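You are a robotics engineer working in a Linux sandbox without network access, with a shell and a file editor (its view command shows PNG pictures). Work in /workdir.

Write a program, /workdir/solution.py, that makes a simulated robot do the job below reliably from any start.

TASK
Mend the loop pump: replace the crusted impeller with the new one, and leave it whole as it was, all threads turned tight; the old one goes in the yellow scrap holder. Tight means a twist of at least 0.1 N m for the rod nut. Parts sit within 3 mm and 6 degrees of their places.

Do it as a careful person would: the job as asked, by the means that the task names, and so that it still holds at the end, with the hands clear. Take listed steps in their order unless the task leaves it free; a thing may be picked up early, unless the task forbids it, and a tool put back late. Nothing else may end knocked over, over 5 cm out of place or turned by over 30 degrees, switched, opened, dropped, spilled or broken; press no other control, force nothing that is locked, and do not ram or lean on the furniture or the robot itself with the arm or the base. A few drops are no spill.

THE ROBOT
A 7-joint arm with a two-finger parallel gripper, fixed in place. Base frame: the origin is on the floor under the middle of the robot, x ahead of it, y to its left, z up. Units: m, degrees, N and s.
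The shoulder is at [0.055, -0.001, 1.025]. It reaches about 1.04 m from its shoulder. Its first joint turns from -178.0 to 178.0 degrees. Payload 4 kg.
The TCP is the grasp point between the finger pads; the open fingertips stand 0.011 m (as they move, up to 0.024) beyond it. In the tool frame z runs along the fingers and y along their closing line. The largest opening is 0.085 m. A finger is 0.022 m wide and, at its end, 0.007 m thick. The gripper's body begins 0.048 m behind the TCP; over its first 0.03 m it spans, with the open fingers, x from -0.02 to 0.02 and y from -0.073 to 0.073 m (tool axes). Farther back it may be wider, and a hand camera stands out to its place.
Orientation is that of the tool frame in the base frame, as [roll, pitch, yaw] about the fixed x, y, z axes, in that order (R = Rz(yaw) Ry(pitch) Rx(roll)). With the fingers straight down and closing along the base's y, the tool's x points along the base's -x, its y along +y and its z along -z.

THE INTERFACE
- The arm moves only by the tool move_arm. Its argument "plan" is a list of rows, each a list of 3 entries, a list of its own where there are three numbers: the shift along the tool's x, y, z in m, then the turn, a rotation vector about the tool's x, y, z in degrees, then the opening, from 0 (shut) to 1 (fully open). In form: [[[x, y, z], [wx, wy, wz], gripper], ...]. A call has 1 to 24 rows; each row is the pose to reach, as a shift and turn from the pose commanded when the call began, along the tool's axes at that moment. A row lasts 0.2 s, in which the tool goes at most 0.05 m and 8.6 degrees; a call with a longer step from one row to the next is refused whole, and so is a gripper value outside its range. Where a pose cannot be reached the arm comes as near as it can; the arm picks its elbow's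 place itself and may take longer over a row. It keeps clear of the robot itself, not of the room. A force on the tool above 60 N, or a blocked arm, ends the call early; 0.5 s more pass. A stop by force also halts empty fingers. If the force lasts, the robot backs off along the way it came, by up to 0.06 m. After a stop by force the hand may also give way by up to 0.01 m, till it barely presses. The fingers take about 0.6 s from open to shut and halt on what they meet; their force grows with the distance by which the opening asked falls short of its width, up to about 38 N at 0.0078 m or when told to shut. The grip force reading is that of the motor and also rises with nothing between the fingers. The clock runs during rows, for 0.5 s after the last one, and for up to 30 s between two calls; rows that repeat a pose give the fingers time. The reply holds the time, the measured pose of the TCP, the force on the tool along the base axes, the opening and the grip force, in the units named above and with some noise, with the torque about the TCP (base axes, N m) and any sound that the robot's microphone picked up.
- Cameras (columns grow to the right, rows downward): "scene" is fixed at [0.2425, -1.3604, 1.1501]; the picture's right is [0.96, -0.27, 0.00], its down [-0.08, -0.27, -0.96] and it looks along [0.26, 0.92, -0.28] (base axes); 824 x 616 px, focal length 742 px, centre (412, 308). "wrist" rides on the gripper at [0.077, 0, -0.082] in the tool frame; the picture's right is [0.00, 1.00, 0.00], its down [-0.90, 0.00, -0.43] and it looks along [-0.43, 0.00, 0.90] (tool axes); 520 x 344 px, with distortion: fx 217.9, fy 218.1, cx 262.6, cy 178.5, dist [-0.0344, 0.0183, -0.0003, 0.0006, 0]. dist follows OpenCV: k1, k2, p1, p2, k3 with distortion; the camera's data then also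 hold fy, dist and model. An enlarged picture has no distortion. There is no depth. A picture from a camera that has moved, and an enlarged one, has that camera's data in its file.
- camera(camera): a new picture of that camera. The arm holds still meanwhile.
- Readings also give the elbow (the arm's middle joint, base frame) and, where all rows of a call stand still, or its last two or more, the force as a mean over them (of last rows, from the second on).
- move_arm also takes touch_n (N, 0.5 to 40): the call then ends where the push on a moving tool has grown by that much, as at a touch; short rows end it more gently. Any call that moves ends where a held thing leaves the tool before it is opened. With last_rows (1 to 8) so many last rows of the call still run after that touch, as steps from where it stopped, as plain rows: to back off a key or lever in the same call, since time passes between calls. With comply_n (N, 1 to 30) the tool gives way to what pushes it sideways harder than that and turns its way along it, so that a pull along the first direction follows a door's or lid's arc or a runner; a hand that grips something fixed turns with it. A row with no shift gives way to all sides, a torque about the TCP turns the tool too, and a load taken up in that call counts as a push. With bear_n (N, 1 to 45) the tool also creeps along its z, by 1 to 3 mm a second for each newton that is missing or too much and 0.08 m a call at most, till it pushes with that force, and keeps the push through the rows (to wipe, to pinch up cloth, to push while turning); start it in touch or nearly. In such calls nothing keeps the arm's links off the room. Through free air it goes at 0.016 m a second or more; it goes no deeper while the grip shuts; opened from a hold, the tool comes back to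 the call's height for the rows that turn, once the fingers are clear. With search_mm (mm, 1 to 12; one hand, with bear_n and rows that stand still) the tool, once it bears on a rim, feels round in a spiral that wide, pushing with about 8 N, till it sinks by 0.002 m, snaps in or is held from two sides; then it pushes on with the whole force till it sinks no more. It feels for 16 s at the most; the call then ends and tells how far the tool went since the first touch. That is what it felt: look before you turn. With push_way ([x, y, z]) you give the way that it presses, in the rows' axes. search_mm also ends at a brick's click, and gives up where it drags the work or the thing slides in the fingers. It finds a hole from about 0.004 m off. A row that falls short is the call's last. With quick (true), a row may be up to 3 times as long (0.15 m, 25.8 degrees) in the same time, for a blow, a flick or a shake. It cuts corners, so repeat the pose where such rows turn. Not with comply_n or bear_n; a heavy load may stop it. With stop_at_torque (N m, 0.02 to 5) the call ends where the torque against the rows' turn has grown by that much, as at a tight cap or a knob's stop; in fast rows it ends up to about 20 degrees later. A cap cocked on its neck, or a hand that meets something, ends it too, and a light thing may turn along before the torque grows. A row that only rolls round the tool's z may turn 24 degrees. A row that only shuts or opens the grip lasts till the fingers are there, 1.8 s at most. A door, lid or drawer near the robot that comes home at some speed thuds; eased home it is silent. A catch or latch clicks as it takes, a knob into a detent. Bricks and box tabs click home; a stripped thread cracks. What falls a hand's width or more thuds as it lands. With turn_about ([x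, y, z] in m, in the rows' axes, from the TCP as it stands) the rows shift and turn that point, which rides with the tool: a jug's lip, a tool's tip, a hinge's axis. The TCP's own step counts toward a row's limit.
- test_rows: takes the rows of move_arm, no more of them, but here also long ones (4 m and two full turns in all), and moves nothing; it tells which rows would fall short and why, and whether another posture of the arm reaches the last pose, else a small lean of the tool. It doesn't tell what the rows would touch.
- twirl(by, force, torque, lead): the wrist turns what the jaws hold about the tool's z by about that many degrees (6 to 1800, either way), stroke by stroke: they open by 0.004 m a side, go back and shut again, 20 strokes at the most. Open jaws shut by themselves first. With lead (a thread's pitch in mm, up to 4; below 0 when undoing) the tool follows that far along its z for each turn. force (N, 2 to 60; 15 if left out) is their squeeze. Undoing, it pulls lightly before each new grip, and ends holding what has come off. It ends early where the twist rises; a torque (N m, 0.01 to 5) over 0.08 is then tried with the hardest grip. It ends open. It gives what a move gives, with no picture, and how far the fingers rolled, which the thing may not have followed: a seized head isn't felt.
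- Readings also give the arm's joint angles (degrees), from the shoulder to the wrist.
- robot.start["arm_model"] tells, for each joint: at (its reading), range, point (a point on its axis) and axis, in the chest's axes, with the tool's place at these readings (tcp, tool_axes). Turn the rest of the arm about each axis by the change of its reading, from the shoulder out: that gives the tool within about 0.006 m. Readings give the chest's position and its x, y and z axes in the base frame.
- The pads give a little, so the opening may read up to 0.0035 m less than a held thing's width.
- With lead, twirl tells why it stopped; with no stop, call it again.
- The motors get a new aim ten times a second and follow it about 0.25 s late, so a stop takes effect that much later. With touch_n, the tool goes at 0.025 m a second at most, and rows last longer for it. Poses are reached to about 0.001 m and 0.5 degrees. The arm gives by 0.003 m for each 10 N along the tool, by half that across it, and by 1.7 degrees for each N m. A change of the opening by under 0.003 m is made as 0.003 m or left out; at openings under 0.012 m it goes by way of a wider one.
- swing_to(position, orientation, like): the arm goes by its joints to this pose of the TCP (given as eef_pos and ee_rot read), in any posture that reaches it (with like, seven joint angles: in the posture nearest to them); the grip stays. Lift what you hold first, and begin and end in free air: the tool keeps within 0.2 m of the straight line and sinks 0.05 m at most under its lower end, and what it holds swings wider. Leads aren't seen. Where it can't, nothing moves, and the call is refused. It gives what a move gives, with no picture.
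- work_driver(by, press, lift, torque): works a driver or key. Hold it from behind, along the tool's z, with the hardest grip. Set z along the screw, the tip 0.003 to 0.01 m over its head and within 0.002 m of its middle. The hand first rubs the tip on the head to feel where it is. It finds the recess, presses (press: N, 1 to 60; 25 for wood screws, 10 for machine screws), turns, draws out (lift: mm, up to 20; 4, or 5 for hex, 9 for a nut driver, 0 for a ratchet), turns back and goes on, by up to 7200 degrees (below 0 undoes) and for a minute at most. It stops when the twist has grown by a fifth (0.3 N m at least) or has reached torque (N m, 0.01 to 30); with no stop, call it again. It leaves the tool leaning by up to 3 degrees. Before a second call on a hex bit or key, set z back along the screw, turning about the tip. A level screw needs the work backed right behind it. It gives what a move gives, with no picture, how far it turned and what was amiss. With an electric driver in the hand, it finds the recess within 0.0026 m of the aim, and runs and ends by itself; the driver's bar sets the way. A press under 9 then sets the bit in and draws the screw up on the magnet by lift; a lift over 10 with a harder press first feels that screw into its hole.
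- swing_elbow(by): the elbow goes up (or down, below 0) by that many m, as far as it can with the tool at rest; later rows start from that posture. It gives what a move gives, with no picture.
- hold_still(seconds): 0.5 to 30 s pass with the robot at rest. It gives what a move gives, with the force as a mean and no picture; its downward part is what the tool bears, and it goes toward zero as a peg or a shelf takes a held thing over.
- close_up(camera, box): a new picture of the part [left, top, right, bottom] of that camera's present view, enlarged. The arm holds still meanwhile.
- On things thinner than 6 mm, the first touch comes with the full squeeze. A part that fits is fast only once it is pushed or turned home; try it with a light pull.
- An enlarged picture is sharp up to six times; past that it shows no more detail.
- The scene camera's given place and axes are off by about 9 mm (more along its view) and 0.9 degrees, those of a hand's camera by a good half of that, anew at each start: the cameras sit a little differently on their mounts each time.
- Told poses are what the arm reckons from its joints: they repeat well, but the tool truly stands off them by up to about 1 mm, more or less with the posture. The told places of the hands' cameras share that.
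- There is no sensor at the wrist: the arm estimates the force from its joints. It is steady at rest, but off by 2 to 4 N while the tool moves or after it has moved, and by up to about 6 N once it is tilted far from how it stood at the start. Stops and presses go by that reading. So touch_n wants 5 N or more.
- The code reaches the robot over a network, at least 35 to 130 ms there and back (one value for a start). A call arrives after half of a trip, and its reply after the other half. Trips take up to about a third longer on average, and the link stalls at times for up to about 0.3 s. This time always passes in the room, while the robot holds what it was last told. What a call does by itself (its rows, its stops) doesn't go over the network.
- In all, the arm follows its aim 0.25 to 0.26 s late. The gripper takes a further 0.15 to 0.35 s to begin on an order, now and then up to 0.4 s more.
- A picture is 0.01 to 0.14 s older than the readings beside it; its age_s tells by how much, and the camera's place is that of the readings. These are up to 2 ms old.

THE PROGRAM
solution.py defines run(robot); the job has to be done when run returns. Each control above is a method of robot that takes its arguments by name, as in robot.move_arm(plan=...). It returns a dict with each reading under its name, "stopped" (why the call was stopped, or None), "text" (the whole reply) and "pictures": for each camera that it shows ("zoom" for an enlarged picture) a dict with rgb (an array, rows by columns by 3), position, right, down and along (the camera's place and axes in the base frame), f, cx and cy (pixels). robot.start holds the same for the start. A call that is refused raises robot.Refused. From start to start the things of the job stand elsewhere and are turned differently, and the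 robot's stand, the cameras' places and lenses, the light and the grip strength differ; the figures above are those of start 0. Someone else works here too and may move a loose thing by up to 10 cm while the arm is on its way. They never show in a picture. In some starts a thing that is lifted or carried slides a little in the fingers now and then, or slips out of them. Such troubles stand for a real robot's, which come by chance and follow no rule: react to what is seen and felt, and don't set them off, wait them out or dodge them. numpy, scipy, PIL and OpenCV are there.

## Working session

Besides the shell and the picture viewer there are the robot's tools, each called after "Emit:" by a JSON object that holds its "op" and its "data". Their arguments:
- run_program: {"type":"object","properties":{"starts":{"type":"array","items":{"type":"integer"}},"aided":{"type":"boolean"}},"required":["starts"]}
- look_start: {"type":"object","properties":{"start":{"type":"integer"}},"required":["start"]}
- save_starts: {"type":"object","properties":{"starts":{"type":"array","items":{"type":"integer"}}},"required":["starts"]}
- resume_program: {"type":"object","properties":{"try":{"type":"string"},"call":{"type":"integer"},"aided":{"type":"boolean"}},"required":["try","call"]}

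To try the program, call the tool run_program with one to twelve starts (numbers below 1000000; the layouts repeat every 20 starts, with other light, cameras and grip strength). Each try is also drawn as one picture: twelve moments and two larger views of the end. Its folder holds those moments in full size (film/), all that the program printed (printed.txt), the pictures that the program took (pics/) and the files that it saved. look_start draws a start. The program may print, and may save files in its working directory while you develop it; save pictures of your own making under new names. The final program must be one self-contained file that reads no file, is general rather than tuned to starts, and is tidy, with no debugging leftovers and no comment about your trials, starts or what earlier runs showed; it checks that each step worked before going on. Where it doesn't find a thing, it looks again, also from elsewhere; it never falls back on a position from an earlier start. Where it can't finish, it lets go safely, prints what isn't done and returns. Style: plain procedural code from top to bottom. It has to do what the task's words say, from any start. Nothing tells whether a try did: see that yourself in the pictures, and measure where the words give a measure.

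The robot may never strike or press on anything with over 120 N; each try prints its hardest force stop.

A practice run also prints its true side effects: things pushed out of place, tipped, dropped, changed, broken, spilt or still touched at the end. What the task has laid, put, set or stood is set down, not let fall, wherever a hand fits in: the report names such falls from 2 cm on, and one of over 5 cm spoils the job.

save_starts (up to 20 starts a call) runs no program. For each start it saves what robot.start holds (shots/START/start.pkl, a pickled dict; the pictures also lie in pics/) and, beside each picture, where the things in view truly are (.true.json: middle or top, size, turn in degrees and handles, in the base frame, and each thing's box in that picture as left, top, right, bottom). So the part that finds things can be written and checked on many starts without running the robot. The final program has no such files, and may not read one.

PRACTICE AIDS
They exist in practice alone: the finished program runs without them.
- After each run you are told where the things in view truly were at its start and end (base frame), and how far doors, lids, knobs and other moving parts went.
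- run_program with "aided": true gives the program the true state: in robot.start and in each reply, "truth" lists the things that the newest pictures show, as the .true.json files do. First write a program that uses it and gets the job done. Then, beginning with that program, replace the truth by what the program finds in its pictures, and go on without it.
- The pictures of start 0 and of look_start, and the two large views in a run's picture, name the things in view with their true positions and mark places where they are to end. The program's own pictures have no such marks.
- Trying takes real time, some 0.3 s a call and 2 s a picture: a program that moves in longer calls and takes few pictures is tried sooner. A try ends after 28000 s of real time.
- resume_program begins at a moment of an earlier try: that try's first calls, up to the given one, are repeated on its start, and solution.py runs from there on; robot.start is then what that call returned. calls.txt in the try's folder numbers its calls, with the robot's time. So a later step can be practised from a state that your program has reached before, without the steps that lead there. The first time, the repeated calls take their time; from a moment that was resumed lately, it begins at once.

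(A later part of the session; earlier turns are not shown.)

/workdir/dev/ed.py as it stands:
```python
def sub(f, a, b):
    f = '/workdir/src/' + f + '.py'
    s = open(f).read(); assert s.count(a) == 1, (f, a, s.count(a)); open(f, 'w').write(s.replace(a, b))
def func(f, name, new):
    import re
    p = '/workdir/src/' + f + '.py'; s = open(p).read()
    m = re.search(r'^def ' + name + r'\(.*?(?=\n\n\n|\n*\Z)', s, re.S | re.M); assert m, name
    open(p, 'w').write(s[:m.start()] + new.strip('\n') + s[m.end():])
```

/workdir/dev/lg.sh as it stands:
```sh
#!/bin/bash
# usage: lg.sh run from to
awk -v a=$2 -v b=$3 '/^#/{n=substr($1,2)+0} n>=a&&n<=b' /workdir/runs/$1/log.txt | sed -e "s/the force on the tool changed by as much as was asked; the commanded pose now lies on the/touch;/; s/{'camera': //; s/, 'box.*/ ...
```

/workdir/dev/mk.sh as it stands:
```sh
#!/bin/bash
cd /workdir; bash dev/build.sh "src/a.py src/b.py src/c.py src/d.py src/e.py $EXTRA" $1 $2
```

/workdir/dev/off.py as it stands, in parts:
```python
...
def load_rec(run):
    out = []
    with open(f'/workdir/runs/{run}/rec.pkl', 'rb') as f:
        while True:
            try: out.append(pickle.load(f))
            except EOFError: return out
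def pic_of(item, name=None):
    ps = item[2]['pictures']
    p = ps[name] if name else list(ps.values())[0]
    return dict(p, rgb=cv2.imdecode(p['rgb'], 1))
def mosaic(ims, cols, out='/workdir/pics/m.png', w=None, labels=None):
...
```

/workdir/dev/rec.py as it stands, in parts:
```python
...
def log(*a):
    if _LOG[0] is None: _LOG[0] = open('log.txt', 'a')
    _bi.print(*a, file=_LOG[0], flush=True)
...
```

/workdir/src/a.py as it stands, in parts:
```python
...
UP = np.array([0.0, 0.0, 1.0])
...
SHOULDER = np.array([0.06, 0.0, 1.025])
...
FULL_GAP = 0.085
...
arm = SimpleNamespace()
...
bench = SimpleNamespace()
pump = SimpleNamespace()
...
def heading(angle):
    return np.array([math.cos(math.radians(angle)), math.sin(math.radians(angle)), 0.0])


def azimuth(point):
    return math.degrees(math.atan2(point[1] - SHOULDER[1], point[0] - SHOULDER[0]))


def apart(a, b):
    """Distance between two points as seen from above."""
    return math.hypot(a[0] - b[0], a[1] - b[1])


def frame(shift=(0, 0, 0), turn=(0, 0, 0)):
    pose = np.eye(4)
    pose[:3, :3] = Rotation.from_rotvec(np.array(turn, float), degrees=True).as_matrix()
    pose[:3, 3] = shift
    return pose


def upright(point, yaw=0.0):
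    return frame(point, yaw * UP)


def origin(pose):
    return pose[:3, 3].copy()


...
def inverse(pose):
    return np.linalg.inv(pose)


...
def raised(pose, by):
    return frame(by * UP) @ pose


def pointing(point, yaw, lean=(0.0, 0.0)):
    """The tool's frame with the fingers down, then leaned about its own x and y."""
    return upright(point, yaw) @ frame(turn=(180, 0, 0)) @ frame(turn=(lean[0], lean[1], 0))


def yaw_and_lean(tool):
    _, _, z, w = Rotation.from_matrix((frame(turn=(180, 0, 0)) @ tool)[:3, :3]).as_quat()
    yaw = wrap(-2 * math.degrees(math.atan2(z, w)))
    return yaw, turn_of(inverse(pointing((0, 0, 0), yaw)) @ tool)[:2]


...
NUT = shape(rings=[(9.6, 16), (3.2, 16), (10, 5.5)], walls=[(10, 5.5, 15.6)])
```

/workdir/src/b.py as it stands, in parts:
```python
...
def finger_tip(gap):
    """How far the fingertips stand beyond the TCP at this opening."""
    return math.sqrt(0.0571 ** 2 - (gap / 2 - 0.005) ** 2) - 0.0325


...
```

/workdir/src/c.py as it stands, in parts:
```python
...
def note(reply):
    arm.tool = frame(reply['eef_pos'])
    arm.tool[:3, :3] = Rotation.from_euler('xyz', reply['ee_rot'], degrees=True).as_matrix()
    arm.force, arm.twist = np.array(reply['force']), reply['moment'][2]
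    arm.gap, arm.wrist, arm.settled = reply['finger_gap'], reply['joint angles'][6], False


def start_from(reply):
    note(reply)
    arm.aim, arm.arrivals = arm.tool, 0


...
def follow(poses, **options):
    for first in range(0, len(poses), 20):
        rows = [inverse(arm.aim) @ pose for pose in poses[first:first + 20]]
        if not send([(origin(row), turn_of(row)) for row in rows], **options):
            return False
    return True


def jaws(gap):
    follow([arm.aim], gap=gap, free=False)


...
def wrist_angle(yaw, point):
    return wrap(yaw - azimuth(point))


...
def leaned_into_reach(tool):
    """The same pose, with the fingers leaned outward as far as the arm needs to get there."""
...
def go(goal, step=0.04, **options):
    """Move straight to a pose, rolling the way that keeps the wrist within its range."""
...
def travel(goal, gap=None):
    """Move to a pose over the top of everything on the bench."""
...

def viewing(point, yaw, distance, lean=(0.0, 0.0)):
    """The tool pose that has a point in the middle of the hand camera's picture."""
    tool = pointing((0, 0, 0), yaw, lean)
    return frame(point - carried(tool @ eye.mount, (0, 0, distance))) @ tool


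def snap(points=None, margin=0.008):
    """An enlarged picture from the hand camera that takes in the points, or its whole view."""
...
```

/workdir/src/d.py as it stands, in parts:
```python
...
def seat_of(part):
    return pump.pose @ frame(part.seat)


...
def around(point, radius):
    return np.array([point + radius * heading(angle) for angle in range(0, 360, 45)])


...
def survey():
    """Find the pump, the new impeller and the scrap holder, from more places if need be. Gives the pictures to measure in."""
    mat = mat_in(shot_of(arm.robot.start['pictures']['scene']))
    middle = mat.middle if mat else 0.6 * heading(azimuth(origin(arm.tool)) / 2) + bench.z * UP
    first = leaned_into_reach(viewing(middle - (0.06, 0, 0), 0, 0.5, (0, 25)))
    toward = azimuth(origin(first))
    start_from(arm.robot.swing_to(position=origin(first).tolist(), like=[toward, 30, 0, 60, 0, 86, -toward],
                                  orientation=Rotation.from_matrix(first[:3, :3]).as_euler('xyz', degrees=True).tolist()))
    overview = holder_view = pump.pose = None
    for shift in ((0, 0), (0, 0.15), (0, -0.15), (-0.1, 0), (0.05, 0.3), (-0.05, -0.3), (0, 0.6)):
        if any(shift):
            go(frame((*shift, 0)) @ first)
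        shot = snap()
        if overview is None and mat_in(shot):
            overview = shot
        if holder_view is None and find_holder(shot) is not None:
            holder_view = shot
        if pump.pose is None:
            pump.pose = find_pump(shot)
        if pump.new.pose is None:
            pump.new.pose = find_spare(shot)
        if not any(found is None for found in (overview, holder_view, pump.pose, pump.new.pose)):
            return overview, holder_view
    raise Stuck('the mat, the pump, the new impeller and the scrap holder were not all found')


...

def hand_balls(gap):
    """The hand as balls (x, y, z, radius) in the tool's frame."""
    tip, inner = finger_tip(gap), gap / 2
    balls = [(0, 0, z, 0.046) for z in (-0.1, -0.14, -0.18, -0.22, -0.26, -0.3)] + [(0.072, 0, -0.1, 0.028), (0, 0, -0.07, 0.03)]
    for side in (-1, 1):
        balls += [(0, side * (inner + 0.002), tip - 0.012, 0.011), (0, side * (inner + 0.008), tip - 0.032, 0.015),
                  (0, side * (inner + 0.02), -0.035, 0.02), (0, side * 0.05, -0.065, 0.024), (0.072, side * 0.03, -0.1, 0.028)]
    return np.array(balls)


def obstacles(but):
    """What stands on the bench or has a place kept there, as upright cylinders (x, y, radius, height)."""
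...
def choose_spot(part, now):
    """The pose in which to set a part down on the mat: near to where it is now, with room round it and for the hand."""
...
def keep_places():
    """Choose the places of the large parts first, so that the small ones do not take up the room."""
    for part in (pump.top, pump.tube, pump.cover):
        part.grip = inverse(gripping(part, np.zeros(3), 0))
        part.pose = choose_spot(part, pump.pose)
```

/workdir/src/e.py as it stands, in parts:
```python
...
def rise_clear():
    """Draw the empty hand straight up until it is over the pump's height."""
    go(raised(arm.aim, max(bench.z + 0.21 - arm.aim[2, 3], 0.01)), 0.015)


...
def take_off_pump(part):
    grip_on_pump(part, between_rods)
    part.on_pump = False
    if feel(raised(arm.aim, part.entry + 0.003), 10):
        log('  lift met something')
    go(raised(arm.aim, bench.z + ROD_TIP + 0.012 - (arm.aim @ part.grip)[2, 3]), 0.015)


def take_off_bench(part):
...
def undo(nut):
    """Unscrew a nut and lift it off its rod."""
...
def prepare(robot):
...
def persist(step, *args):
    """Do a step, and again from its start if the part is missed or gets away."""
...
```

View /workdir/pics/m.png

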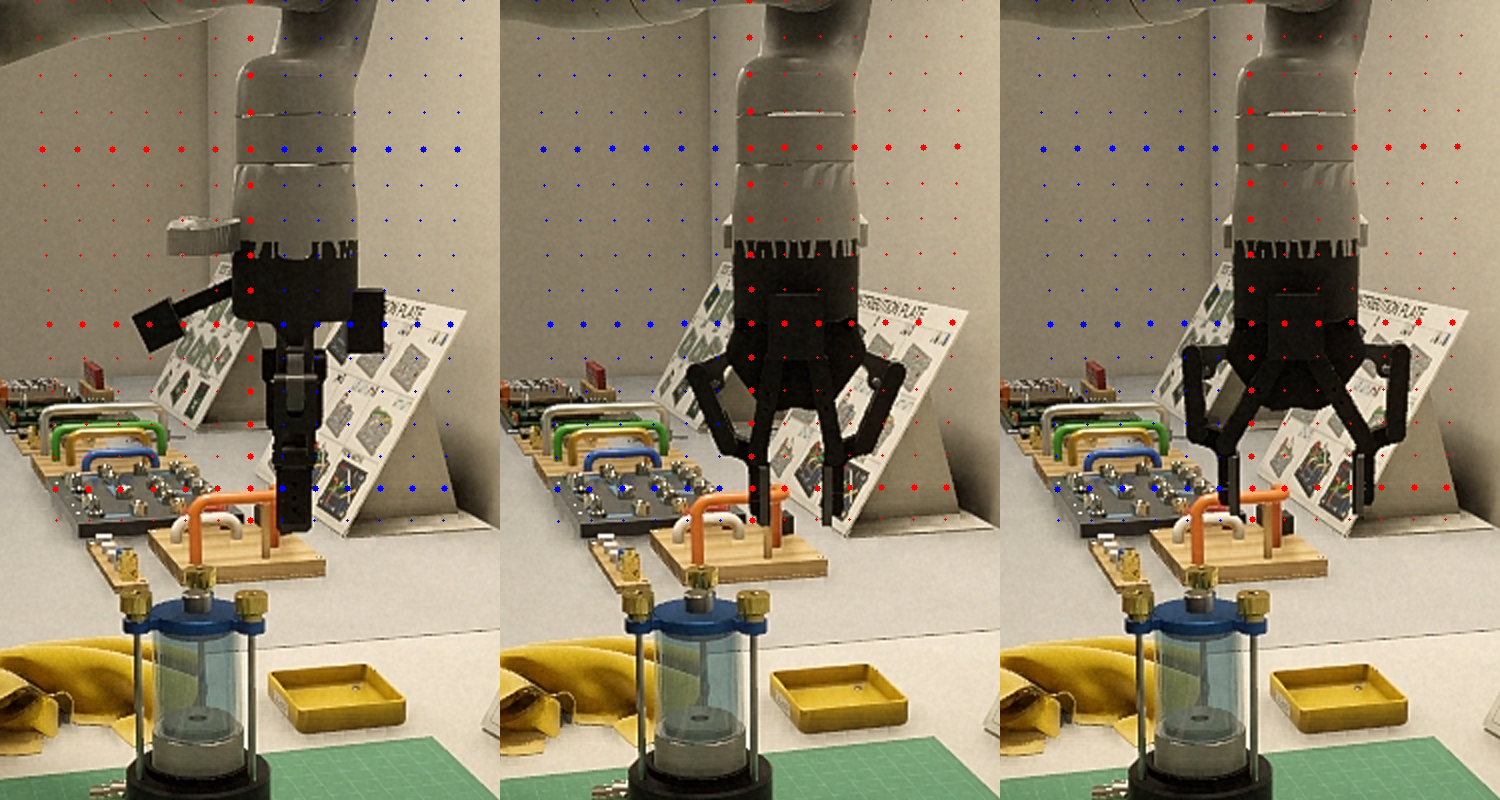

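```bash
cd /workdir && grep -l "left the tool" runs/*/log.txt; for f in $(grep -l "left the tool" runs/*/log.txt); do r=$(basename $(dirname $f)); for n in $(grep "left the tool" $f | sed 's/ .*//; s/#//'); do echo "== $r $n"; dev/lg.sh $r $((n-3)) $((n)) 190 | grep '^#'; dev/lg.sh $r $((n+1)) $((n+12)) 150 | grep '  T ' | head -3; done; done
```

```text
runs/007_start1/log.txt
runs/007_start7/log.txt
runs/013_start0/log.txt
runs/014_start5/log.txt
runs/016_start22/log.txt
== 007_start1 106
#103 t350.1 0.4121 -0.3917 0.9297 | 179.9 0.0 -68.1 F 1.1 -0.6 -0.4 Mz 0.2 g 0.0185 19.8 j7 3.4 {'touch_n': 8} ["stopped in row 1: touch; row's line, as far along as the tool got"]
#104 close_up 'wrist'
#105 close_up 'scene'
#106 t352.2 0.3944 -0.5785 0.9616 | -179.9 0.0 -67.8 F -0.8 0.0 1.0 Mz 0.16 g 0.0 16.4 j7 2.5  ['stopped in row 6: the held thing left the tool; the commanded pose is now the measured one']
      T loop pump [0.388, -0.536, 0.823] yaw -75.0 tilt 0 [0.74, 0.907]
      T pump cover [0.39, -0.535, 0.812] yaw -73.0 tilt 0 [0.795, 0.828]
      T reservoir tube [0.39, -0.534, 0.856] yaw -71.0 tilt 0 [0.821, 0.891]
== 007_start1 129
#126 t373.0 0.3913 -0.5366 0.9304 | -179.8 0.3 -67.8 F 0.4 0.2 0.0 Mz 0.25 g 0.0181 19.8 j7 6.4 {'touch_n': 8} ['stops so far: 1, the hardest at 96 N', "stopped in row 1: touch; row's line, 
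#127 close_up 'wrist'
#128 close_up 'scene'
#129 t375.0 0.4579 -0.5674 0.9914 | -179.7 -2.3 -68.3 F -0.9 0.6 1.6 Mz 0.1 g 0.0 14.6 j7 -11.4  ['out of reach, approached as far as the arm can: row 3 (row 3: joint 4 at its end (1 is at t
      T loop pump [0.435, -0.57, 0.823] yaw -59.0 tilt 0 [0.74, 0.906]
      T pump cover [0.439, -0.568, 0.812] yaw -59.0 tilt 2 [0.795, 0.83]
      T reservoir tube [0.441, -0.569, 0.857] yaw -57.0 tilt 2 [0.82, 0.893]
== 007_start1 152
#149 t396.3 0.3737 -0.5108 0.9264 | -179.2 0.1 -67.6 F 4.2 -0.7 -0.2 Mz 0.18 g 0.0181 19.9 j7 9.4 {'touch_n': 8} ['stops so far: 2, the hardest at 96 N', "stopped in row 2: touch; row's line
#150 close_up 'wrist'
#151 close_up 'scene'
#152 t398.4 0.48 -0.5454 0.9408 | -179.8 0.4 -67.9 F -0.5 0.8 1.8 Mz 0.08 g 0.0 14.8 j7 -9.0  ['stops so far: 2, the hardest at 96 N', 'stopped in row 4: the held thing left the tool; the co
      T loop pump [0.378, -0.537, 0.823] yaw -9.0 tilt 0 [0.74, 0.906]
      T pump cover [0.38, -0.533, 0.812] yaw -7.0 tilt 1 [0.795, 0.829]
      T reservoir tube [0.381, -0.531, 0.857] yaw -6.0 tilt 2 [0.821, 0.893]
== 007_start7 34
#31 t119.1 0.4418 -0.3077 0.9555 | 179.6 -0.2 8.7 F -2.5 0.3 -0.6 Mz 0.06 g 0.0201 33.1 j7 35.3  
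#32 t120.9 0.4416 -0.3081 0.9549 | 180.0 0.2 -38.7 F -2.1 -0.1 0.1 Mz 0.11 g 0.0201 33.5 j7 -6.5  
#33 close_up 'wrist'
#34 t122.3 0.3241 -0.3785 0.9557 | -179.8 0.1 -39.1 F -2.8 0.4 1.7 Mz 0.2 g 0.0 26.3 j7 9.8  ['heard: thud', 'stopped in row 5: the held thing left the tool; the commanded pose is now the me
      T rod nut [0.25, -0.682, 0.749] yaw 127.0 tilt 90 [0.736, 0.762]
== 007_start7 175
#172 t419.1 0.3916 -0.5028 0.9305 | 179.9 0.1 11.9 F -4.4 -2.7 -1.9 Mz 0.25 g 0.0177 33.1 j7 69.8 {'touch_n': 8} ['stops so far: 3, the hardest at 86 N', "stopped in row 2: touch; row's line
#173 close_up 'wrist'
#174 close_up 'scene'
#175 t422.9 0.5858 -0.0764 0.9617 | 179.9 -0.3 12.2 F -3.0 -1.6 -0.4 Mz 0.19 g 0.0 27.0 j7 20.5  ['stops so far: 3, the hardest at 86 N', 'stopped in row 14: the held thing left the tool; th
      T loop pump [0.566, -0.194, 0.823] yaw -90.0 tilt 0 [0.74, 0.906]
      T pump cover [0.568, -0.193, 0.812] yaw -100.0 tilt 1 [0.795, 0.829]
      T reservoir tube [0.566, -0.192, 0.857] yaw -92.0 tilt 3 [0.821, 0.894]
== 013_start0 264
#261 t488.2 0.3842 -0.5112 0.9327 | 179.9 0.1 102.3 F 0.3 -1.1 -0.4 Mz -0.18 g 0.0183 38.0 j7 138.1  
#262 t489.6 0.3842 -0.5113 0.9479 | 179.9 0.1 102.3 F -0.8 0.0 -0.3 Mz -0.17 g 0.0183 37.8 j7 138.8  
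#263 t490.4 0.384 -0.5113 0.9569 | 179.9 0.1 102.2 F -0.8 1.0 -0.8 Mz -0.19 g 0.0183 38.3 j7 139.2  
#264 t493.5 0.3442 -0.5208 0.9578 | -179.8 -0.2 -3.8 F -0.3 -1.4 0.3 Mz -0.21 g 0.0 30.8 j7 45.4  ['heard: thud', 'stopped in row 14: the held thing left the tool; the commanded pose is now 
      T new impeller [0.325, -0.628, 0.75] yaw -68.0 tilt 0 [0.74, 0.76]
      T rod nut [0.281, -0.618, 0.749] yaw -25.0 tilt 90 [0.736, 0.762]
== 014_start5 40
#37 t54.9 0.5067 -0.5036 0.9248 | 179.9 0.2 41.7 F -1.0 -0.3 1.4 Mz 0.2 g 0.0313 0.1 j7 89.2 {'touch_n': 6} 
#38 t56.2 0.5066 -0.5035 0.9251 | 179.9 0.2 41.7 F -1.0 -0.1 1.4 Mz 0.2 g 0.018 20.7 j7 89.2  
#39 t58.2 0.5066 -0.5035 0.9253 | -179.5 0.2 41.7 F 0.1 -1.3 -12.9 Mz 0.14 g 0.018 21.1 j7 89.3  
#40 t61.2 0.4838 -0.4772 0.9372 | 179.8 0.2 41.6 F 0.3 -1.4 1.4 Mz 0.19 g 0.0 15.5 j7 89.3  ['stopped in row 12: the held thing left the tool; the commanded pose is now the measured one']
== 016_start22 40
#37 t57.1 0.4465 -0.7411 0.7793 | -179.9 -27.9 -62.3 F 1.8 -0.5 -0.8 Mz 0.21 g 0.0251 0.1 j7 6.6 {'touch_n': 6} 
#38 t58.4 0.4466 -0.7411 0.7801 | -179.9 -27.9 -62.3 F 1.6 -1.0 0.4 Mz 0.18 g 0.0135 21.9 j7 6.6  
#39 t59.4 0.4469 -0.741 0.7948 | -179.9 -27.9 -62.3 F 2.6 0.5 -1.7 Mz -0.07 g 0.0135 21.3 j7 6.4  
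#40 t60.9 0.4464 -0.7413 0.9361 | -179.9 -28.1 -62.4 F 1.1 -0.8 -0.8 Mz 0.22 g 0.0 16.1 j7 3.9  ['stopped in row 5: the held thing left the tool; the commanded pose is now the measured one']
      T new impeller [0.452, -0.747, 0.754] yaw -101.0 tilt 0 [0.744, 0.764]
== 016_start22 427
#424 t739.8 0.3601 -0.5502 0.7657 | 179.9 0.1 -57.5 F 0.3 -1.2 0.7 Mz 0.28 g 0.0313 0.0 j7 2.1 {'touch_n': 6} 
#425 t741.0 0.3601 -0.5503 0.7661 | 179.9 0.1 -58.0 F 0.1 -1.2 1.2 Mz 0.24 g 0.0184 22.0 j7 1.7  
#426 t742.0 0.3601 -0.5499 0.7812 | 179.9 0.1 -58.0 F 0.1 -1.2 -0.4 Mz -0.1 g 0.0184 22.0 j7 1.7  
#427 t743.5 0.3598 -0.5503 0.9381 | 179.9 0.0 -58.1 F 0.7 0.8 -1.9 Mz 0.05 g 0.0 16.8 j7 2.5  ['stopped in row 5: the held thing left the tool; the commanded pose is now the measured one']
      T rod nut [0.327, -0.516, 0.749] yaw 116.0 tilt 90 [0.736, 0.762]
```

```bash
cd /workdir && cp -r src src_v16 && cat > dev/p.py <<'EOF'
from ed import *
func('d', 'hand_balls', '''
def hand_balls(gap):
    """The hand as balls (x, y, z, radius) in the tool's frame."""
    tip, inner = finger_tip(gap), gap / 2
    balls = [(0, 0, z, 0.041) for z in (-0.11, -0.14, -0.17, -0.2, -0.23)] + [(0, 0, -0.27, 0.05), (0, 0, -0.31, 0.05)]
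    balls += [(0, 0, -0.07, 0.03), (-0.04, 0, -0.1, 0.027), (0.08, 0, -0.1, 0.028)]
    for side in (-1, 1):
        balls += [(0, side * (inner + 0.002), tip - 0.012, 0.011), (0, side * (inner + 0.008), tip - 0.032, 0.015),
                  (0, side * (inner + 0.018), -0.035, 0.02), (0, side * 0.048, -0.07, 0.025), (0.056, side * 0.025, -0.155, 0.028)]
    return np.array(balls)
''')
sub('c', '''def viewing(point''', '''def swing(goal):
    """Go by the joints to a pose high over the bench, in the arm's usual posture."""
    toward = azimuth(origin(goal))
    start_from(arm.robot.swing_to(position=origin(goal).tolist(),
                                  orientation=Rotation.from_matrix(goal[:3, :3]).as_euler('xyz', degrees=True).tolist(),
                                  like=[toward, 30, 0, 60, 0, 86, wrist_angle(yaw_and_lean(goal)[0], origin(goal))]))


def viewing(point''')
sub('d', '''    toward = azimuth(origin(first))
    start_from(arm.robot.swing_to(position=origin(first).tolist(), like=[toward, 30, 0, 60, 0, 86, -toward],
                                  orientation=Rotation.from_matrix(first[:3, :3]).as_euler('xyz', degrees=True).tolist()))
''', '''    swing(first)
''')
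EOF
cd dev && python3 p.py && cd .. && cat > dev/x5.py <<'EOF'

import random
def lookouts():
    out = []
    for angle in (180, 60, -60):
        lens = origin(pump.pose) + 0.16 * heading(azimuth(origin(pump.pose)) + angle) + 0.45 * UP
        out.append(leaned_into_reach(viewing(lens, azimuth(lens), 0, (0, 13))))
    return out

def look_round(tag):
    jaws(FULL_GAP)
    for k, post in enumerate(bench.posts):
        swing(post); snap(); log('LOOK', tag, k, arm.robot.n)

def drop(part, rng, tilted):
    goal = choose_spot(part, arm.aim @ part.grip)
    tool = raised(goal, 0.19) @ inverse(part.grip)
    s = rng.uniform(0.6, 1.0) if part is not pump.new else 1.0
    here = origin(arm.aim)
    point = here + s * (origin(tool) - here); point[2] = tool[2, 3]
    yaw = azimuth(point) + rng.uniform(-60, 60)
    travel(pointing(point, yaw))
    if tilted:
        go(pointing(point + 0.02 * UP, yaw, (0, rng.uniform(25, 60))))
    arm.held = None
    d = heading(rng.uniform(0, 360)) * 0.015
    follow([frame(d * k) @ arm.aim for k in (1, 2, 3, 4)], gap=part.width + 0.012)
    note(arm.robot.hold_still(seconds=3))
    log('DROP', part.name, tilted, point.round(3))
    look_round(part.name)
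    name = part.name
    T = [t for r in arm.truths[-3:] for t in r if t['name'] == name and t['centre'][2] < 0.80 and all(np.linalg.norm(np.array(t['centre']) - c) > 0.01 for c in arm.lying)]
    if not T:
        log('GONE'); part.pose = None; return
    t = T[-1]; c = np.array(t['centre']); arm.lying.append(c)
    log('LIES', name, t['centre'], t['yaw'], t['tilt'], t['foot_top_z'], 'rolled', round(apart(c, point), 3), 'from pump', round(apart(c, origin(pump.pose)), 3))
    part.pose = upright((*c[:2], bench.z))
    far = apart(c, origin(pump.pose)) > 0.16 and c[0] < np.polyval(bench.back, c[1]) - 0.1
    if apart(c, SHOULDER) < 0.8:
        swing(bench.posts[0]); snap(around(c, part.radius + 0.03)); log('FAR', name, arm.robot.n)
        for lean in (0, 30):
            tool = viewing(c, azimuth(c) + rng.uniform(-70, 70) * (lean == 0), (0.17 + part.radius) if far else 0.31, (0, lean))
            try: travel(tool)
            except Stuck: log('held up'); break
            snap(around(c, part.radius + 0.01), 0.02); log('NEAR', name, arm.robot.n)
        rise_clear()

def run(robot):
    arm.truths, arm.lying = [], []
    inner = robot.close_up
    def close_up(**kw):
        r = inner(**kw); arm.truths.append(r.get('truth', [])); return r
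    robot.__dict__['close_up'] = close_up
    prepare(robot)
    rng = random.Random(int(robot.start['pictures']['scene']['position'][0] * 1e4))
    persist(get_bearings)
    too_far = max(apart(origin(seat_of(nut)), SHOULDER) for nut in pump.nuts) - 0.672
    outward = too_far * heading(azimuth(origin(pump.pose)))
    if too_far > 0.004:
        persist(shift_pump, origin(pump.pose) - outward)
        rise_clear()
    bench.posts = lookouts()
    travel(bench.posts[0]); look_round('ref')
    keep_places()
    tilted = rng.random() < 0.6
    def one(part):
        if not part.on_pump: take_off_bench(part)
        elif part.form is NUT: undo(part)
        else: take_off_pump(part)
        drop(part, rng, tilted)
    for part in (pump.new, *pump.nuts, pump.top, pump.tube, pump.cover, pump.old):
        persist(one, part)
EOF
EXTRA=dev/x5.py dev/mk.sh; cd dev; python3 -c "
from off import *
rec=load_rec('017_start0'); print(rec[3][2]['truth'][1])
rec=load_rec('016_start23'); print([pic_of(rec[n])['rgb'].shape for n in (575,579)], pic_of(rec[575])['f'])"
```

```text
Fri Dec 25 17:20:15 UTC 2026
{'name': 'new impeller', 'centre': [0.432, -0.81, 0.754], 'size': [0.04, 0.04, 0.02], 'yaw': -100.0, 'tilt': 0, 'foot_top_z': [0.744, 0.764]}
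[(347, 520, 3), (347, 520, 3)] 351.6
```

Emit:
{"op": "run_program", "data": {"starts": [1,2,3,4,6,8,9,14], "aided": true}}

```text
start 1: the program ran to its end; ended at 804 s after 465 calls; force stops 0; side effects: worn impeller was dropped, not set down; picture: runs/018_start1/film.png
truly, at the start (base frame, m): loop pump middle [0.417, -0.363, 0.823], turned -98.0 degrees; new impeller middle [0.577, -0.665, 0.754], turned -98.0 degrees; pump cover middle [0.42, -0.364, 0.811], turned -98.0 degrees; reservoir tube middle [0.42, -0.364, 0.856], turned -98.0 degrees; reservoir top middle [0.43, -0.365, 0.897], turned -98.0 degrees; rod nut middle [0.46, -0.369, 0.907], turned -98.0 degrees; rod nut middle [0.405, -0.327, 0.907], turned -98.0 degrees; rod nut middle [0.396, -0.396, 0.907], turned -98.0 degrees; yellow scrap holder top [0.685, -0.13, 0.744], turned -90.0 degrees
truly, at the end (base frame, m): loop pump middle [0.417, -0.364, 0.823], turned -98.0 degrees; new impeller middle [0.452, -0.569, 0.752], turned -113.0 degrees; pump cover middle [0.334, -0.72, 0.756], turned -98.0 degrees; reservoir tube middle [0.605, -0.598, 0.768], turned -120.0 degrees; reservoir top middle [0.512, -0.322, 0.752], turned -177.0 degrees; rod nut middle [0.534, -0.377, 0.749], turned -163.0 degrees; rod nut middle [0.445, -0.176, 0.749], turned -63.0 degrees; rod nut middle [0.476, -0.45, 0.749], turned -100.0 degrees; crusted impeller middle [0.376, -0.47, 0.75], turned -76.0 degrees; yellow scrap holder top [0.685, -0.13, 0.744], turned -90.0 degrees; blue spares tray middle [0.592, -0.686, 0.746], turned -98.0 degrees; drip towel middle [0.47, -0.077, 0.76], its own corners [[0.411, -0.049, 0.741], [0.444, -0.163, 0.741], [0.513, -0.171, 0.741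], [0.566, 0.038, 0.742]], 29% lying open

start 2: the program ran to its end; ended at 785 s after 469 calls; force stops 0; side effects: worn impeller was dropped, not set down; picture: runs/018_start2/film.png
truly, at the start (base frame, m): loop pump middle [0.343, -0.434, 0.823], turned -38.0 degrees; new impeller middle [0.449, -0.746, 0.754], turned -74.0 degrees; pump cover middle [0.344, -0.432, 0.811], turned -38.0 degrees; reservoir tube middle [0.344, -0.432, 0.856], turned -38.0 degrees; reservoir top middle [0.35, -0.424, 0.897], turned -38.0 degrees; rod nut middle [0.369, -0.4, 0.907], turned -38.0 degrees; rod nut middle [0.305, -0.426, 0.907], turned -38.0 degrees; rod nut middle [0.36, -0.469, 0.907], turned -38.0 degrees; yellow scrap holder top [0.585, -0.23, 0.744], turned -90.0 degrees; drip towel middle [0.37, -0.177, 0.76], its own corners [[0.311, -0.149, 0.741], [0.344, -0.263, 0.741], [0.413, -0.271, 0.741], [0.466, -0.062, 0.742]], 29% lying open
truly, at the end (base frame, m): loop pump middle [0.343, -0.434, 0.823], turned -37.0 degrees; new impeller middle [0.539, -0.429, 0.75], turned -22.0 degrees; pump cover middle [0.407, -0.55, 0.756], turned -91.0 degrees; reservoir tube middle [0.434, -0.469, 0.775], turned -143.0 degrees; reservoir top middle [0.278, -0.575, 0.752], turned -140.0 degrees; rod nut middle [0.428, -0.365, 0.749], turned 176.0 degrees; rod nut middle [0.286, -0.364, 0.748], turned 179.0 degrees; rod nut middle [0.44, -0.403, 0.748], turned -121.0 degrees; crusted impeller middle [0.454, -0.345, 0.75], turned 52.0 degrees; yellow scrap holder top [0.585, -0.23, 0.744], turned -90.0 degrees; drip towel middle [0.37, -0.177, 0.76], its own corners [[0.311, -0.149, 0.741], [0.344, -0.263, 0.741], [0.413, -0.271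, 0.741], [0.466, -0.062, 0.742]], 29% lying open; leaflet middle [0.692, -0.531, 0.873], turned -99.0 degrees

start 3: the program ran to its end; ended at 399 s after 225 calls; force stops 1, the hardest at 65 N; side effects: pump top is still touched; picture: runs/018_start3/film.png
truly, at the start (base frame, m): loop pump middle [0.377, -0.432, 0.823], turned -174.0 degrees; new impeller middle [0.519, -0.679, 0.754], turned -71.0 degrees; pump cover middle [0.378, -0.434, 0.811], turned -174.0 degrees; reservoir tube middle [0.378, -0.434, 0.856], turned -174.0 degrees; reservoir top middle [0.379, -0.444, 0.897], turned -174.0 degrees; rod nut middle [0.382, -0.474, 0.907], turned -174.0 degrees; rod nut middle [0.41, -0.411, 0.907], turned -174.0 degrees; rod nut middle [0.341, -0.418, 0.907], turned -174.0 degrees; yellow scrap holder top [0.635, -0.13, 0.744], turned -90.0 degrees
truly, at the end (base frame, m): loop pump middle [0.378, -0.433, 0.823], turned -174.0 degrees; new impeller middle [0.427, -0.597, 0.752], turned -45.0 degrees; pump cover middle [0.378, -0.435, 0.811], turned -174.0 degrees; reservoir tube middle [0.378, -0.435, 0.856], turned -174.0 degrees; reservoir top middle [0.379, -0.445, 0.897], turned -174.0 degrees; rod nut middle [0.393, -0.536, 0.749], turned 35.0 degrees; rod nut middle [0.524, -0.495, 0.749], turned -43.0 degrees; rod nut middle [0.341, -0.419, 0.907], turned -176.0 degrees; yellow scrap holder top [0.635, -0.13, 0.744], turned -90.0 degrees; leaflet middle [0.742, -0.377, 0.873], turned -103.0 degrees; drip towel middle [0.42, -0.077, 0.76], its own corners [[0.361, -0.049, 0.741], [0.394, -0.163, 0.741], [0.463, -0.171, 0.741], [0.516, 0.038, 0.742]], 29% lying open; blue spares tray middle [0.542, -0.69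, 0.746], turned -71.0 degrees

start 4: the program ran to its end; ended at 793 s after 461 calls; force stops 0; side effects: worn impeller was dropped, not set down; picture: runs/018_start4/film.png
truly, at the start (base frame, m): loop pump middle [0.496, -0.425, 0.823], turned -66.0 degrees; new impeller middle [0.427, -0.674, 0.754], turned -82.0 degrees; pump cover middle [0.499, -0.424, 0.811], turned -66.0 degrees; reservoir tube middle [0.499, -0.424, 0.856], turned -66.0 degrees; reservoir top middle [0.508, -0.42, 0.897], turned -66.0 degrees; rod nut middle [0.535, -0.408, 0.907], turned -66.0 degrees; rod nut middle [0.466, -0.4, 0.907], turned -66.0 degrees; rod nut middle [0.494, -0.463, 0.907], turned -66.0 degrees; yellow scrap holder top [0.635, -0.13, 0.744], turned -90.0 degrees; drip towel middle [0.42, -0.077, 0.76], its own corners [[0.361, -0.049, 0.741], [0.394, -0.163, 0.741], [0.463, -0.171, 0.741], [0.516, 0.038, 0.742]], 29% lying open
truly, at the end (base frame, m): loop pump middle [0.496, -0.425, 0.823], turned -66.0 degrees; new impeller middle [0.368, -0.541, 0.75], turned -100.0 degrees; pump cover middle [0.512, -0.301, 0.756], turned -96.0 degrees; reservoir tube middle [0.324, -0.409, 0.768], turned -63.0 degrees; reservoir top middle [0.424, -0.328, 0.752], turned -15.0 degrees; rod nut middle [0.586, -0.342, 0.748], turned -133.0 degrees; rod nut middle [0.42, -0.245, 0.748], turned 79.0 degrees; rod nut middle [0.391, -0.472, 0.748], turned -156.0 degrees; crusted impeller middle [0.391, -0.526, 0.75], turned -104.0 degrees; yellow scrap holder top [0.635, -0.13, 0.744], turned -90.0 degrees; blue spares tray middle [0.447, -0.69, 0.746], turned -82.0 degrees

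start 6: the program ran to its end; ended at 279 s after 158 calls; force stops 0; side effects: rod nut on the floor; picture: runs/018_start6/film.png
truly, at the start (base frame, m): loop pump middle [0.381, -0.351, 0.823], turned -17.0 degrees; new impeller middle [0.533, -0.678, 0.754], turned -120.0 degrees; pump cover middle [0.382, -0.348, 0.811], turned -17.0 degrees; reservoir tube middle [0.382, -0.348, 0.856], turned -17.0 degrees; reservoir top middle [0.385, -0.339, 0.897], turned -17.0 degrees; rod nut middle [0.393, -0.31, 0.907], turned -17.0 degrees; rod nut middle [0.343, -0.357, 0.907], turned -17.0 degrees; rod nut middle [0.409, -0.377, 0.907], turned -17.0 degrees; yellow scrap holder top [0.635, -0.13, 0.744], turned -90.0 degrees; drip towel middle [0.42, -0.077, 0.76], its own corners [[0.361, -0.049, 0.741], [0.394, -0.163, 0.741], [0.463, -0.171, 0.741], [0.516, 0.038, 0.742]], 29% lying open
truly, at the end (base frame, m): loop pump middle [0.381, -0.35, 0.823], turned -17.0 degrees; new impeller middle [0.575, -0.534, 0.75], turned -102.0 degrees; pump cover middle [0.382, -0.348, 0.811], turned -17.0 degrees; reservoir tube middle [0.382, -0.348, 0.856], turned -17.0 degrees; reservoir top middle [0.385, -0.338, 0.897], turned -17.0 degrees; rod nut middle [-0.118, -0.371, 0.009], turned 5.0 degrees; rod nut middle [0.343, -0.357, 0.907], turned -17.0 degrees; rod nut middle [0.409, -0.377, 0.907], turned -17.0 degrees; yellow scrap holder top [0.635, -0.13, 0.744], turned -90.0 degrees

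start 8: the program ran to its end; ended at 825 s after 460 calls; force stops 0; side effects: rod nut on the floor; rod nut on the floor; worn impeller was dropped, not set down; picture: runs/018_start8/film.png
truly, at the start (base frame, m): loop pump middle [0.444, -0.55, 0.823], turned -62.0 degrees; new impeller middle [0.535, -0.755, 0.754], turned -90.0 degrees; pump cover middle [0.446, -0.549, 0.811], turned -62.0 degrees; reservoir tube middle [0.446, -0.549, 0.856], turned -62.0 degrees; reservoir top middle [0.455, -0.544, 0.897], turned -62.0 degrees; rod nut middle [0.482, -0.53, 0.907], turned -62.0 degrees; rod nut middle [0.412, -0.528, 0.907], turned -62.0 degrees; rod nut middle [0.445, -0.589, 0.907], turned -62.0 degrees; yellow scrap holder top [0.685, -0.23, 0.744], turned -90.0 degrees; drip towel middle [0.47, -0.177, 0.76], its own corners [[0.411, -0.149, 0.741], [0.444, -0.263, 0.741], [0.513, -0.271, 0.741], [0.566, -0.062, 0.742]], 29% lying open
truly, at the end (base frame, m): loop pump middle [0.426, -0.524, 0.823], turned -62.0 degrees; new impeller middle [0.509, -0.348, 0.75], turned -93.0 degrees; pump cover middle [0.722, -0.471, 0.756], turned -85.0 degrees; reservoir tube middle [0.72, -0.397, 0.768], turned 2.0 degrees; reservoir top middle [0.454, -0.412, 0.752], turned -98.0 degrees; rod nut middle [0.642, -0.514, 0.749], turned 174.0 degrees; crusted impeller middle [0.578, -0.413, 0.75], turned -37.0 degrees; yellow scrap holder top [0.685, -0.23, 0.744], turned -90.0 degrees; drip towel middle [0.47, -0.177, 0.76], its own corners [[0.411, -0.149, 0.741], [0.444, -0.263, 0.741], [0.513, -0.271, 0.741], [0.566, -0.062, 0.742]], 29% lying open; leaflet middle [0.857, -0.517, 0.873], turned -87.0 degrees; blue spares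 tray middle [0.553, -0.773, 0.746], turned -90.0 degrees

start 9: the program ran to its end; ended at 797 s after 467 calls; force stops 0; side effects: worn impeller was dropped, not set down; picture: runs/018_start9/film.png
truly, at the start (base frame, m): loop pump middle [0.515, -0.451, 0.823], turned -61.0 degrees; new impeller middle [0.533, -0.799, 0.754], turned -60.0 degrees; pump cover middle [0.518, -0.45, 0.811], turned -61.0 degrees; reservoir tube middle [0.518, -0.45, 0.856], turned -61.0 degrees; reservoir top middle [0.526, -0.445, 0.897], turned -61.0 degrees; rod nut middle [0.553, -0.43, 0.907], turned -61.0 degrees; rod nut middle [0.483, -0.429, 0.907], turned -61.0 degrees; rod nut middle [0.517, -0.49, 0.907], turned -61.0 degrees; yellow scrap holder top [0.635, -0.23, 0.744], turned -90.0 degrees
truly, at the end (base frame, m): loop pump middle [0.515, -0.451, 0.823], turned -61.0 degrees; new impeller middle [0.324, -0.602, 0.752], turned 102.0 degrees; pump cover middle [0.414, -0.521, 0.756], turned -78.0 degrees; reservoir tube middle [0.611, -0.346, 0.768], turned 141.0 degrees; reservoir top middle [0.4, -0.438, 0.758], turned -68.0 degrees; rod nut middle [0.552, -0.316, 0.748], turned 109.0 degrees; rod nut middle [0.419, -0.414, 0.748], turned 156.0 degrees; rod nut middle [0.419, -0.472, 0.748], turned -101.0 degrees; crusted impeller middle [0.456, -0.391, 0.75], turned -5.0 degrees; yellow scrap holder top [0.635, -0.23, 0.744], turned -90.0 degrees; drip towel middle [0.42, -0.177, 0.76], its own corners [[0.361, -0.149, 0.741], [0.394, -0.263, 0.741], [0.463, -0.271, 0.741], [0.516, -0.062, 0.742]], 29% lying open; leaflet middle [0.815, -0.443, 0.873], turned -99.0 degrees

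start 14: the program ran to its end; ended at 886 s after 503 calls; force stops 0; side effects: worn impeller was dropped, not set down; picture: runs/018_start14/film.png
truly, at the start (base frame, m): loop pump middle [0.527, -0.481, 0.823], turned -110.0 degrees; new impeller middle [0.415, -0.697, 0.754], turned -71.0 degrees; pump cover middle [0.53, -0.482, 0.811], turned -110.0 degrees; reservoir tube middle [0.53, -0.482, 0.856], turned -110.0 degrees; reservoir top middle [0.539, -0.485, 0.897], turned -110.0 degrees; rod nut middle [0.568, -0.495, 0.907], turned -110.0 degrees; rod nut middle [0.523, -0.442, 0.907], turned -110.0 degrees; rod nut middle [0.499, -0.508, 0.907], turned -110.0 degrees; yellow scrap holder top [0.585, -0.18, 0.744], turned -90.0 degrees
truly, at the end (base frame, m): loop pump middle [0.502, -0.453, 0.823], turned -109.0 degrees; new impeller middle [0.358, -0.61, 0.75], turned 133.0 degrees; pump cover middle [0.58, -0.291, 0.756], turned -65.0 degrees; reservoir tube middle [0.501, -0.647, 0.768], turned -155.0 degrees; reservoir top middle [0.418, -0.438, 0.754], turned -60.0 degrees; rod nut middle [0.362, -0.513, 0.749], turned 76.0 degrees; rod nut middle [0.379, -0.323, 0.749], turned 93.0 degrees; rod nut middle [0.414, -0.557, 0.748], turned 90.0 degrees; crusted impeller middle [0.49, -0.344, 0.75], turned -9.0 degrees; yellow scrap holder top [0.585, -0.18, 0.744], turned -90.0 degrees; drip towel middle [0.37, -0.127, 0.76], its own corners [[0.311, -0.099, 0.741], [0.344, -0.213, 0.741], [0.413, -0.221, 0.741], [0.466, -0.012, 0.742]], 29% lying open; leaflet middle [0.805, -0.345, 0.873], turned -104.0 degrees
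```

```bash
cd /workdir && for d in runs/018_*; do echo "== $d"; grep -E "^(DROP|LIES|GONE|held up)|Stuck|AGAIN" $d/log.txt | awk '/^DROP/{t=$0; sub(/\[.*/,"",t); next} /^LIES/{sub(/\[[^]]*\]/,""); print substr(t,length(t)-5), $0; next} {print}' | sed 's/LIES //; s/reservoir //' | cut -c1-110; done; dev/lg.sh 018_start3 218 225 220
```

```text
== runs/018_start1
 True  new impeller  -113.0 138 [0.727, 0.777] rolled 0.036 from pump 0.208
 True  rod nut  -163.0 90 [0.736, 0.762] rolled 0.02 from pump 0.115
 True  rod nut  -63.0 90 [0.736, 0.762] rolled 0.094 from pump 0.189
 True  rod nut  -100.0 90 [0.736, 0.762] rolled 0.05 from pump 0.103
 True  top  -177.0 180 [0.74, 0.765] rolled 0.033 from pump 0.1
 True  tube  -120.0 90 [0.739, 0.797] rolled 0.17 from pump 0.299
 True  pump cover  -98.0 0 [0.74, 0.773] rolled 0.284 from pump 0.367
 True  crusted impeller  -76.0 0 [0.74, 0.76] rolled 0.026 from pump 0.116
== runs/018_start14
False  new impeller  133.0 180 [0.74, 0.76] rolled 0.004 from pump 0.214
False  rod nut  76.0 90 [0.736, 0.762] rolled 0.106 from pump 0.156
False  rod nut  93.0 90 [0.736, 0.762] rolled 0.122 from pump 0.182
False  rod nut  90.0 0 [0.74, 0.756] rolled 0.028 from pump 0.138
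False  top  -60.0 4 [0.739, 0.77] rolled 0.033 from pump 0.089
False  tube  -155.0 90 [0.735, 0.8] rolled 0.327 from pump 0.194
False  pump cover  -65.0 0 [0.74, 0.773] rolled 0.036 from pump 0.179
False  crusted impeller  -9.0 0 [0.74, 0.76] rolled 0.028 from pump 0.111
== runs/018_start2
False  new impeller  -22.0 0 [0.74, 0.76] rolled 0.032 from pump 0.194
False  rod nut  174.0 90 [0.736, 0.762] rolled 0.012 from pump 0.107
False  rod nut  179.0 0 [0.74, 0.756] rolled 0.025 from pump 0.09
False  rod nut  -121.0 0 [0.74, 0.756] rolled 0.033 from pump 0.1
False  top  -140.0 0 [0.74, 0.765] rolled 0.026 from pump 0.158
False  tube  -143.0 0 [0.74, 0.81] rolled 0.021 from pump 0.097
False  pump cover  -91.0 0 [0.74, 0.773] rolled 0.035 from pump 0.134
False  crusted impeller  52.0 0 [0.74, 0.76] rolled 0.043 from pump 0.14
== runs/018_start3
 True  new impeller  -45.0 138 [0.727, 0.777] rolled 0.029 from pump 0.17
 True  rod nut  35.0 57 [0.734, 0.765] rolled 0.022 from pump 0.102
  AGAIN True
    raise Stuck('the arm was held up on its way')
<run_path>.Stuck: the arm was held up on its way
== runs/018_start4
False  new impeller  -107.0 0 [0.74, 0.76] rolled 0.036 from pump 0.17
False  rod nut  -133.0 0 [0.74, 0.756] rolled 0.032 from pump 0.12
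False  rod nut  79.0 180 [0.74, 0.756] rolled 0.162 from pump 0.195
False  rod nut  -156.0 0 [0.74, 0.756] rolled 0.014 from pump 0.118
False  top  -15.0 0 [0.74, 0.765] rolled 0.029 from pump 0.121
False  tube  -63.0 90 [0.739, 0.797] rolled 0.081 from pump 0.174
False  pump cover  -96.0 0 [0.74, 0.773] rolled 0.017 from pump 0.124
False  crusted impeller  -104.0 180 [0.74, 0.76] rolled 0.07 from pump 0.147
== runs/018_start6
 True  new impeller  -102.0 0 [0.74, 0.76] rolled 0.069 from pump 0.268
 True  rod nut  5.0 90 [-0.004, 0.022] rolled 0.589 from pump 0.501
== runs/018_start8
 True  new impeller  -93.0 0 [0.74, 0.76] rolled 0.016 from pump 0.193
 True  rod nut  174.0 90 [0.736, 0.762] rolled 0.116 from pump 0.214
 True  rod nut  -100.0 90 [-0.004, 0.022] rolled 0.23 from pump 0.332
held up
 True  rod nut  -170.0 90 [-0.004, 0.022] rolled 1.375 from pump 1.362
held up
 True  top  -98.0 0 [0.74, 0.765] rolled 0.038 from pump 0.114
 True  tube  6.0 90 [0.729, 0.807] rolled 0.213 from pump 0.329
 True  pump cover  -85.0 180 [0.74, 0.773] rolled 0.203 from pump 0.298
 True  crusted impeller  -37.0 0 [0.74, 0.76] rolled 0.071 from pump 0.186
== runs/018_start9
False  new impeller  102.0 138 [0.727, 0.777] rolled 0.013 from pump 0.246
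False  rod nut  109.0 0 [0.74, 0.756] rolled 0.032 from pump 0.138
False  rod nut  132.0 0 [0.74, 0.756] rolled 0.029 from pump 0.11
False  rod nut  -102.0 0 [0.74, 0.756] rolled 0.01 from pump 0.103
False  top  -68.0 10 [0.738, 0.778] rolled 0.046 from pump 0.117
False  tube  141.0 90 [0.73, 0.806] rolled 0.051 from pump 0.141
False  pump cover  -78.0 0 [0.74, 0.773] rolled 0.015 from pump 0.125
False  crusted impeller  -5.0 0 [0.74, 0.76] rolled 0.033 from pump 0.085
#218 t387.3 0.4102 -0.4115 0.9325 | 179.7 -0.2 110.5 F 2.3 0.5 -0.9 Mz 0.02 g 0.0184 37.4 j7 137.9  
  pull 1.6
#219 t388.6 0.4108 -0.4115 0.9479 | 179.7 -0.2 110.5 F 1.6 -1.5 -3.2 Mz -0.09 g 0.0184 37.4 j7 138.5  
#220 t389.4 0.4099 -0.4113 0.9566 | 179.7 -0.2 110.5 F 1.2 0.5 0.3 Mz 0.04 g 0.0184 37.8 j7 138.8  
#221 t391.4 0.4372 -0.4366 0.9571 | -179.7 -0.2 48.5 F 0.8 0.6 -0.6 Mz -0.02 g 0.0 31.0 j7 85.1  ['heard: thud', 'stopped in row 8: the held thing left the tool; the commanded pose is now the measured one']
  AGAIN True
#222 t392.8 0.4371 -0.4367 0.9568 | -179.7 -0.2 48.5 F -0.8 -0.8 0.3 Mz 0.01 g 0.0309 0.0 j7 85.1  
#223 t393.5 0.4373 -0.4366 0.967 | -179.8 -0.2 48.5 F 1.5 -1.7 -1.2 Mz 0.07 g 0.0309 0.1 j7 85.4  
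STEP one ['rod nut']
#224 t397.6 0.4242 -0.3924 0.951 | -179.8 -57.8 -73.5 F -0.7 -2.5 -3.8 Mz 0.53 g 0.0422 0.1 j7 -61.0  
#225 t398.7 0.422 -0.3944 0.9195 | 179.9 -59.9 -74.4 F -1.9 2.8 1.0 Mz 0.46 g 0.0428 1.4 j7 -64.0  ['stopped in row 3: the force on the tool passed its limit at 65 N (the readings are from after the stop); the commanded 
Traceback (most recent call last):
  File "solution.py", line 1375, in run
    try: _run(Rec(robot, *REPLAY))
         ~~~~^^^^^^^^^^^^^^^^^^^^^
  File "solution.py", line 1308, in run
    persist(one, part)
    ~~~~~~~^^^^^^^^^^^
  File "solution.py", line 1187, in persist
    return step(*args)
  File "solution.py", line 1303, in one
    if not part.on_pump: take_off_bench(part)
                         ~~~~~~~~~~~~~~^^^^^^
  File "solution.py", line 959, in take_off_bench
    yaw, lean = look_at_part(part)
                ~~~~~~~~~~~~^^^^^^
  File "solution.py", line 847, in look_at_part
    travel(post, part.width + 2 * ROOM)
    ~~~~~~^^^^^^^^^^^^^^^^^^^^^^^^^^^^^
  File "solution.py", line 518, in travel
    raise Stuck('the arm was held up on its way')
<run_path>.Stuck: the arm was held up on its way

cpu 10.254466568
```

```bash
cd /workdir/dev && cat > d18.py <<'EOF'
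from ov import *
import glob, os
def cases():
    for d in sorted(glob.glob('/workdir/runs/018_*')):
        run = os.path.basename(d); cur = None; looks = {}; out = []
        for l in open(d + '/log.txt'):
            w = l.split()
            if l.startswith('LOOK ref'): looks[int(w[2])] = int(w[3])
            elif l.startswith('DROP'):
                cur = dict(run=run, name=' '.join(w[1:3]), ref=looks, looks=[], near=[], far=None, at=[float(v) for v in re.findall(r'-?\d+\.\d*', l)])
            elif l.startswith('LOOK') and cur: cur['looks'].append(int(w[-1]))
            elif l.startswith('LIES'):
                v = [float(x) for x in re.findall(r'-?\d+\.?\d*', l)]
                cur.update(centre=np.array(v[:3]), yaw=v[3], tilt=v[4]); out.append(cur)
            elif l.startswith('FAR'): cur['far'] = int(w[-1])
            elif l.startswith('NEAR'): cur['near'].append(int(w[-1]))
        yield run, out
if __name__ == '__main__':
    ims, labs = [], []
    for run, cs in cases():
        rec = load_rec(run)
        for c in cs:
            if c['tilt'] > 20 and c['near'] and c['centre'][2] > 0.7 and (c['name'] != 'rod nut' or c['tilt'] != 90 or run[-1] == '1') and (c['name'] != 'reservoir tube' or run[-1] in '4'):
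                im = pic_of(rec[c['near'][0]])['rgb']; ims.append(im[:, 87:433]); labs.append(f"{run[9:]} {c['name'][:9]} {c['tilt']} #{c['near'][0]}")
    mosaic(ims, 5, w=300, labels=labs)
EOF
python3 d18.py
```

```text
(no output)
```

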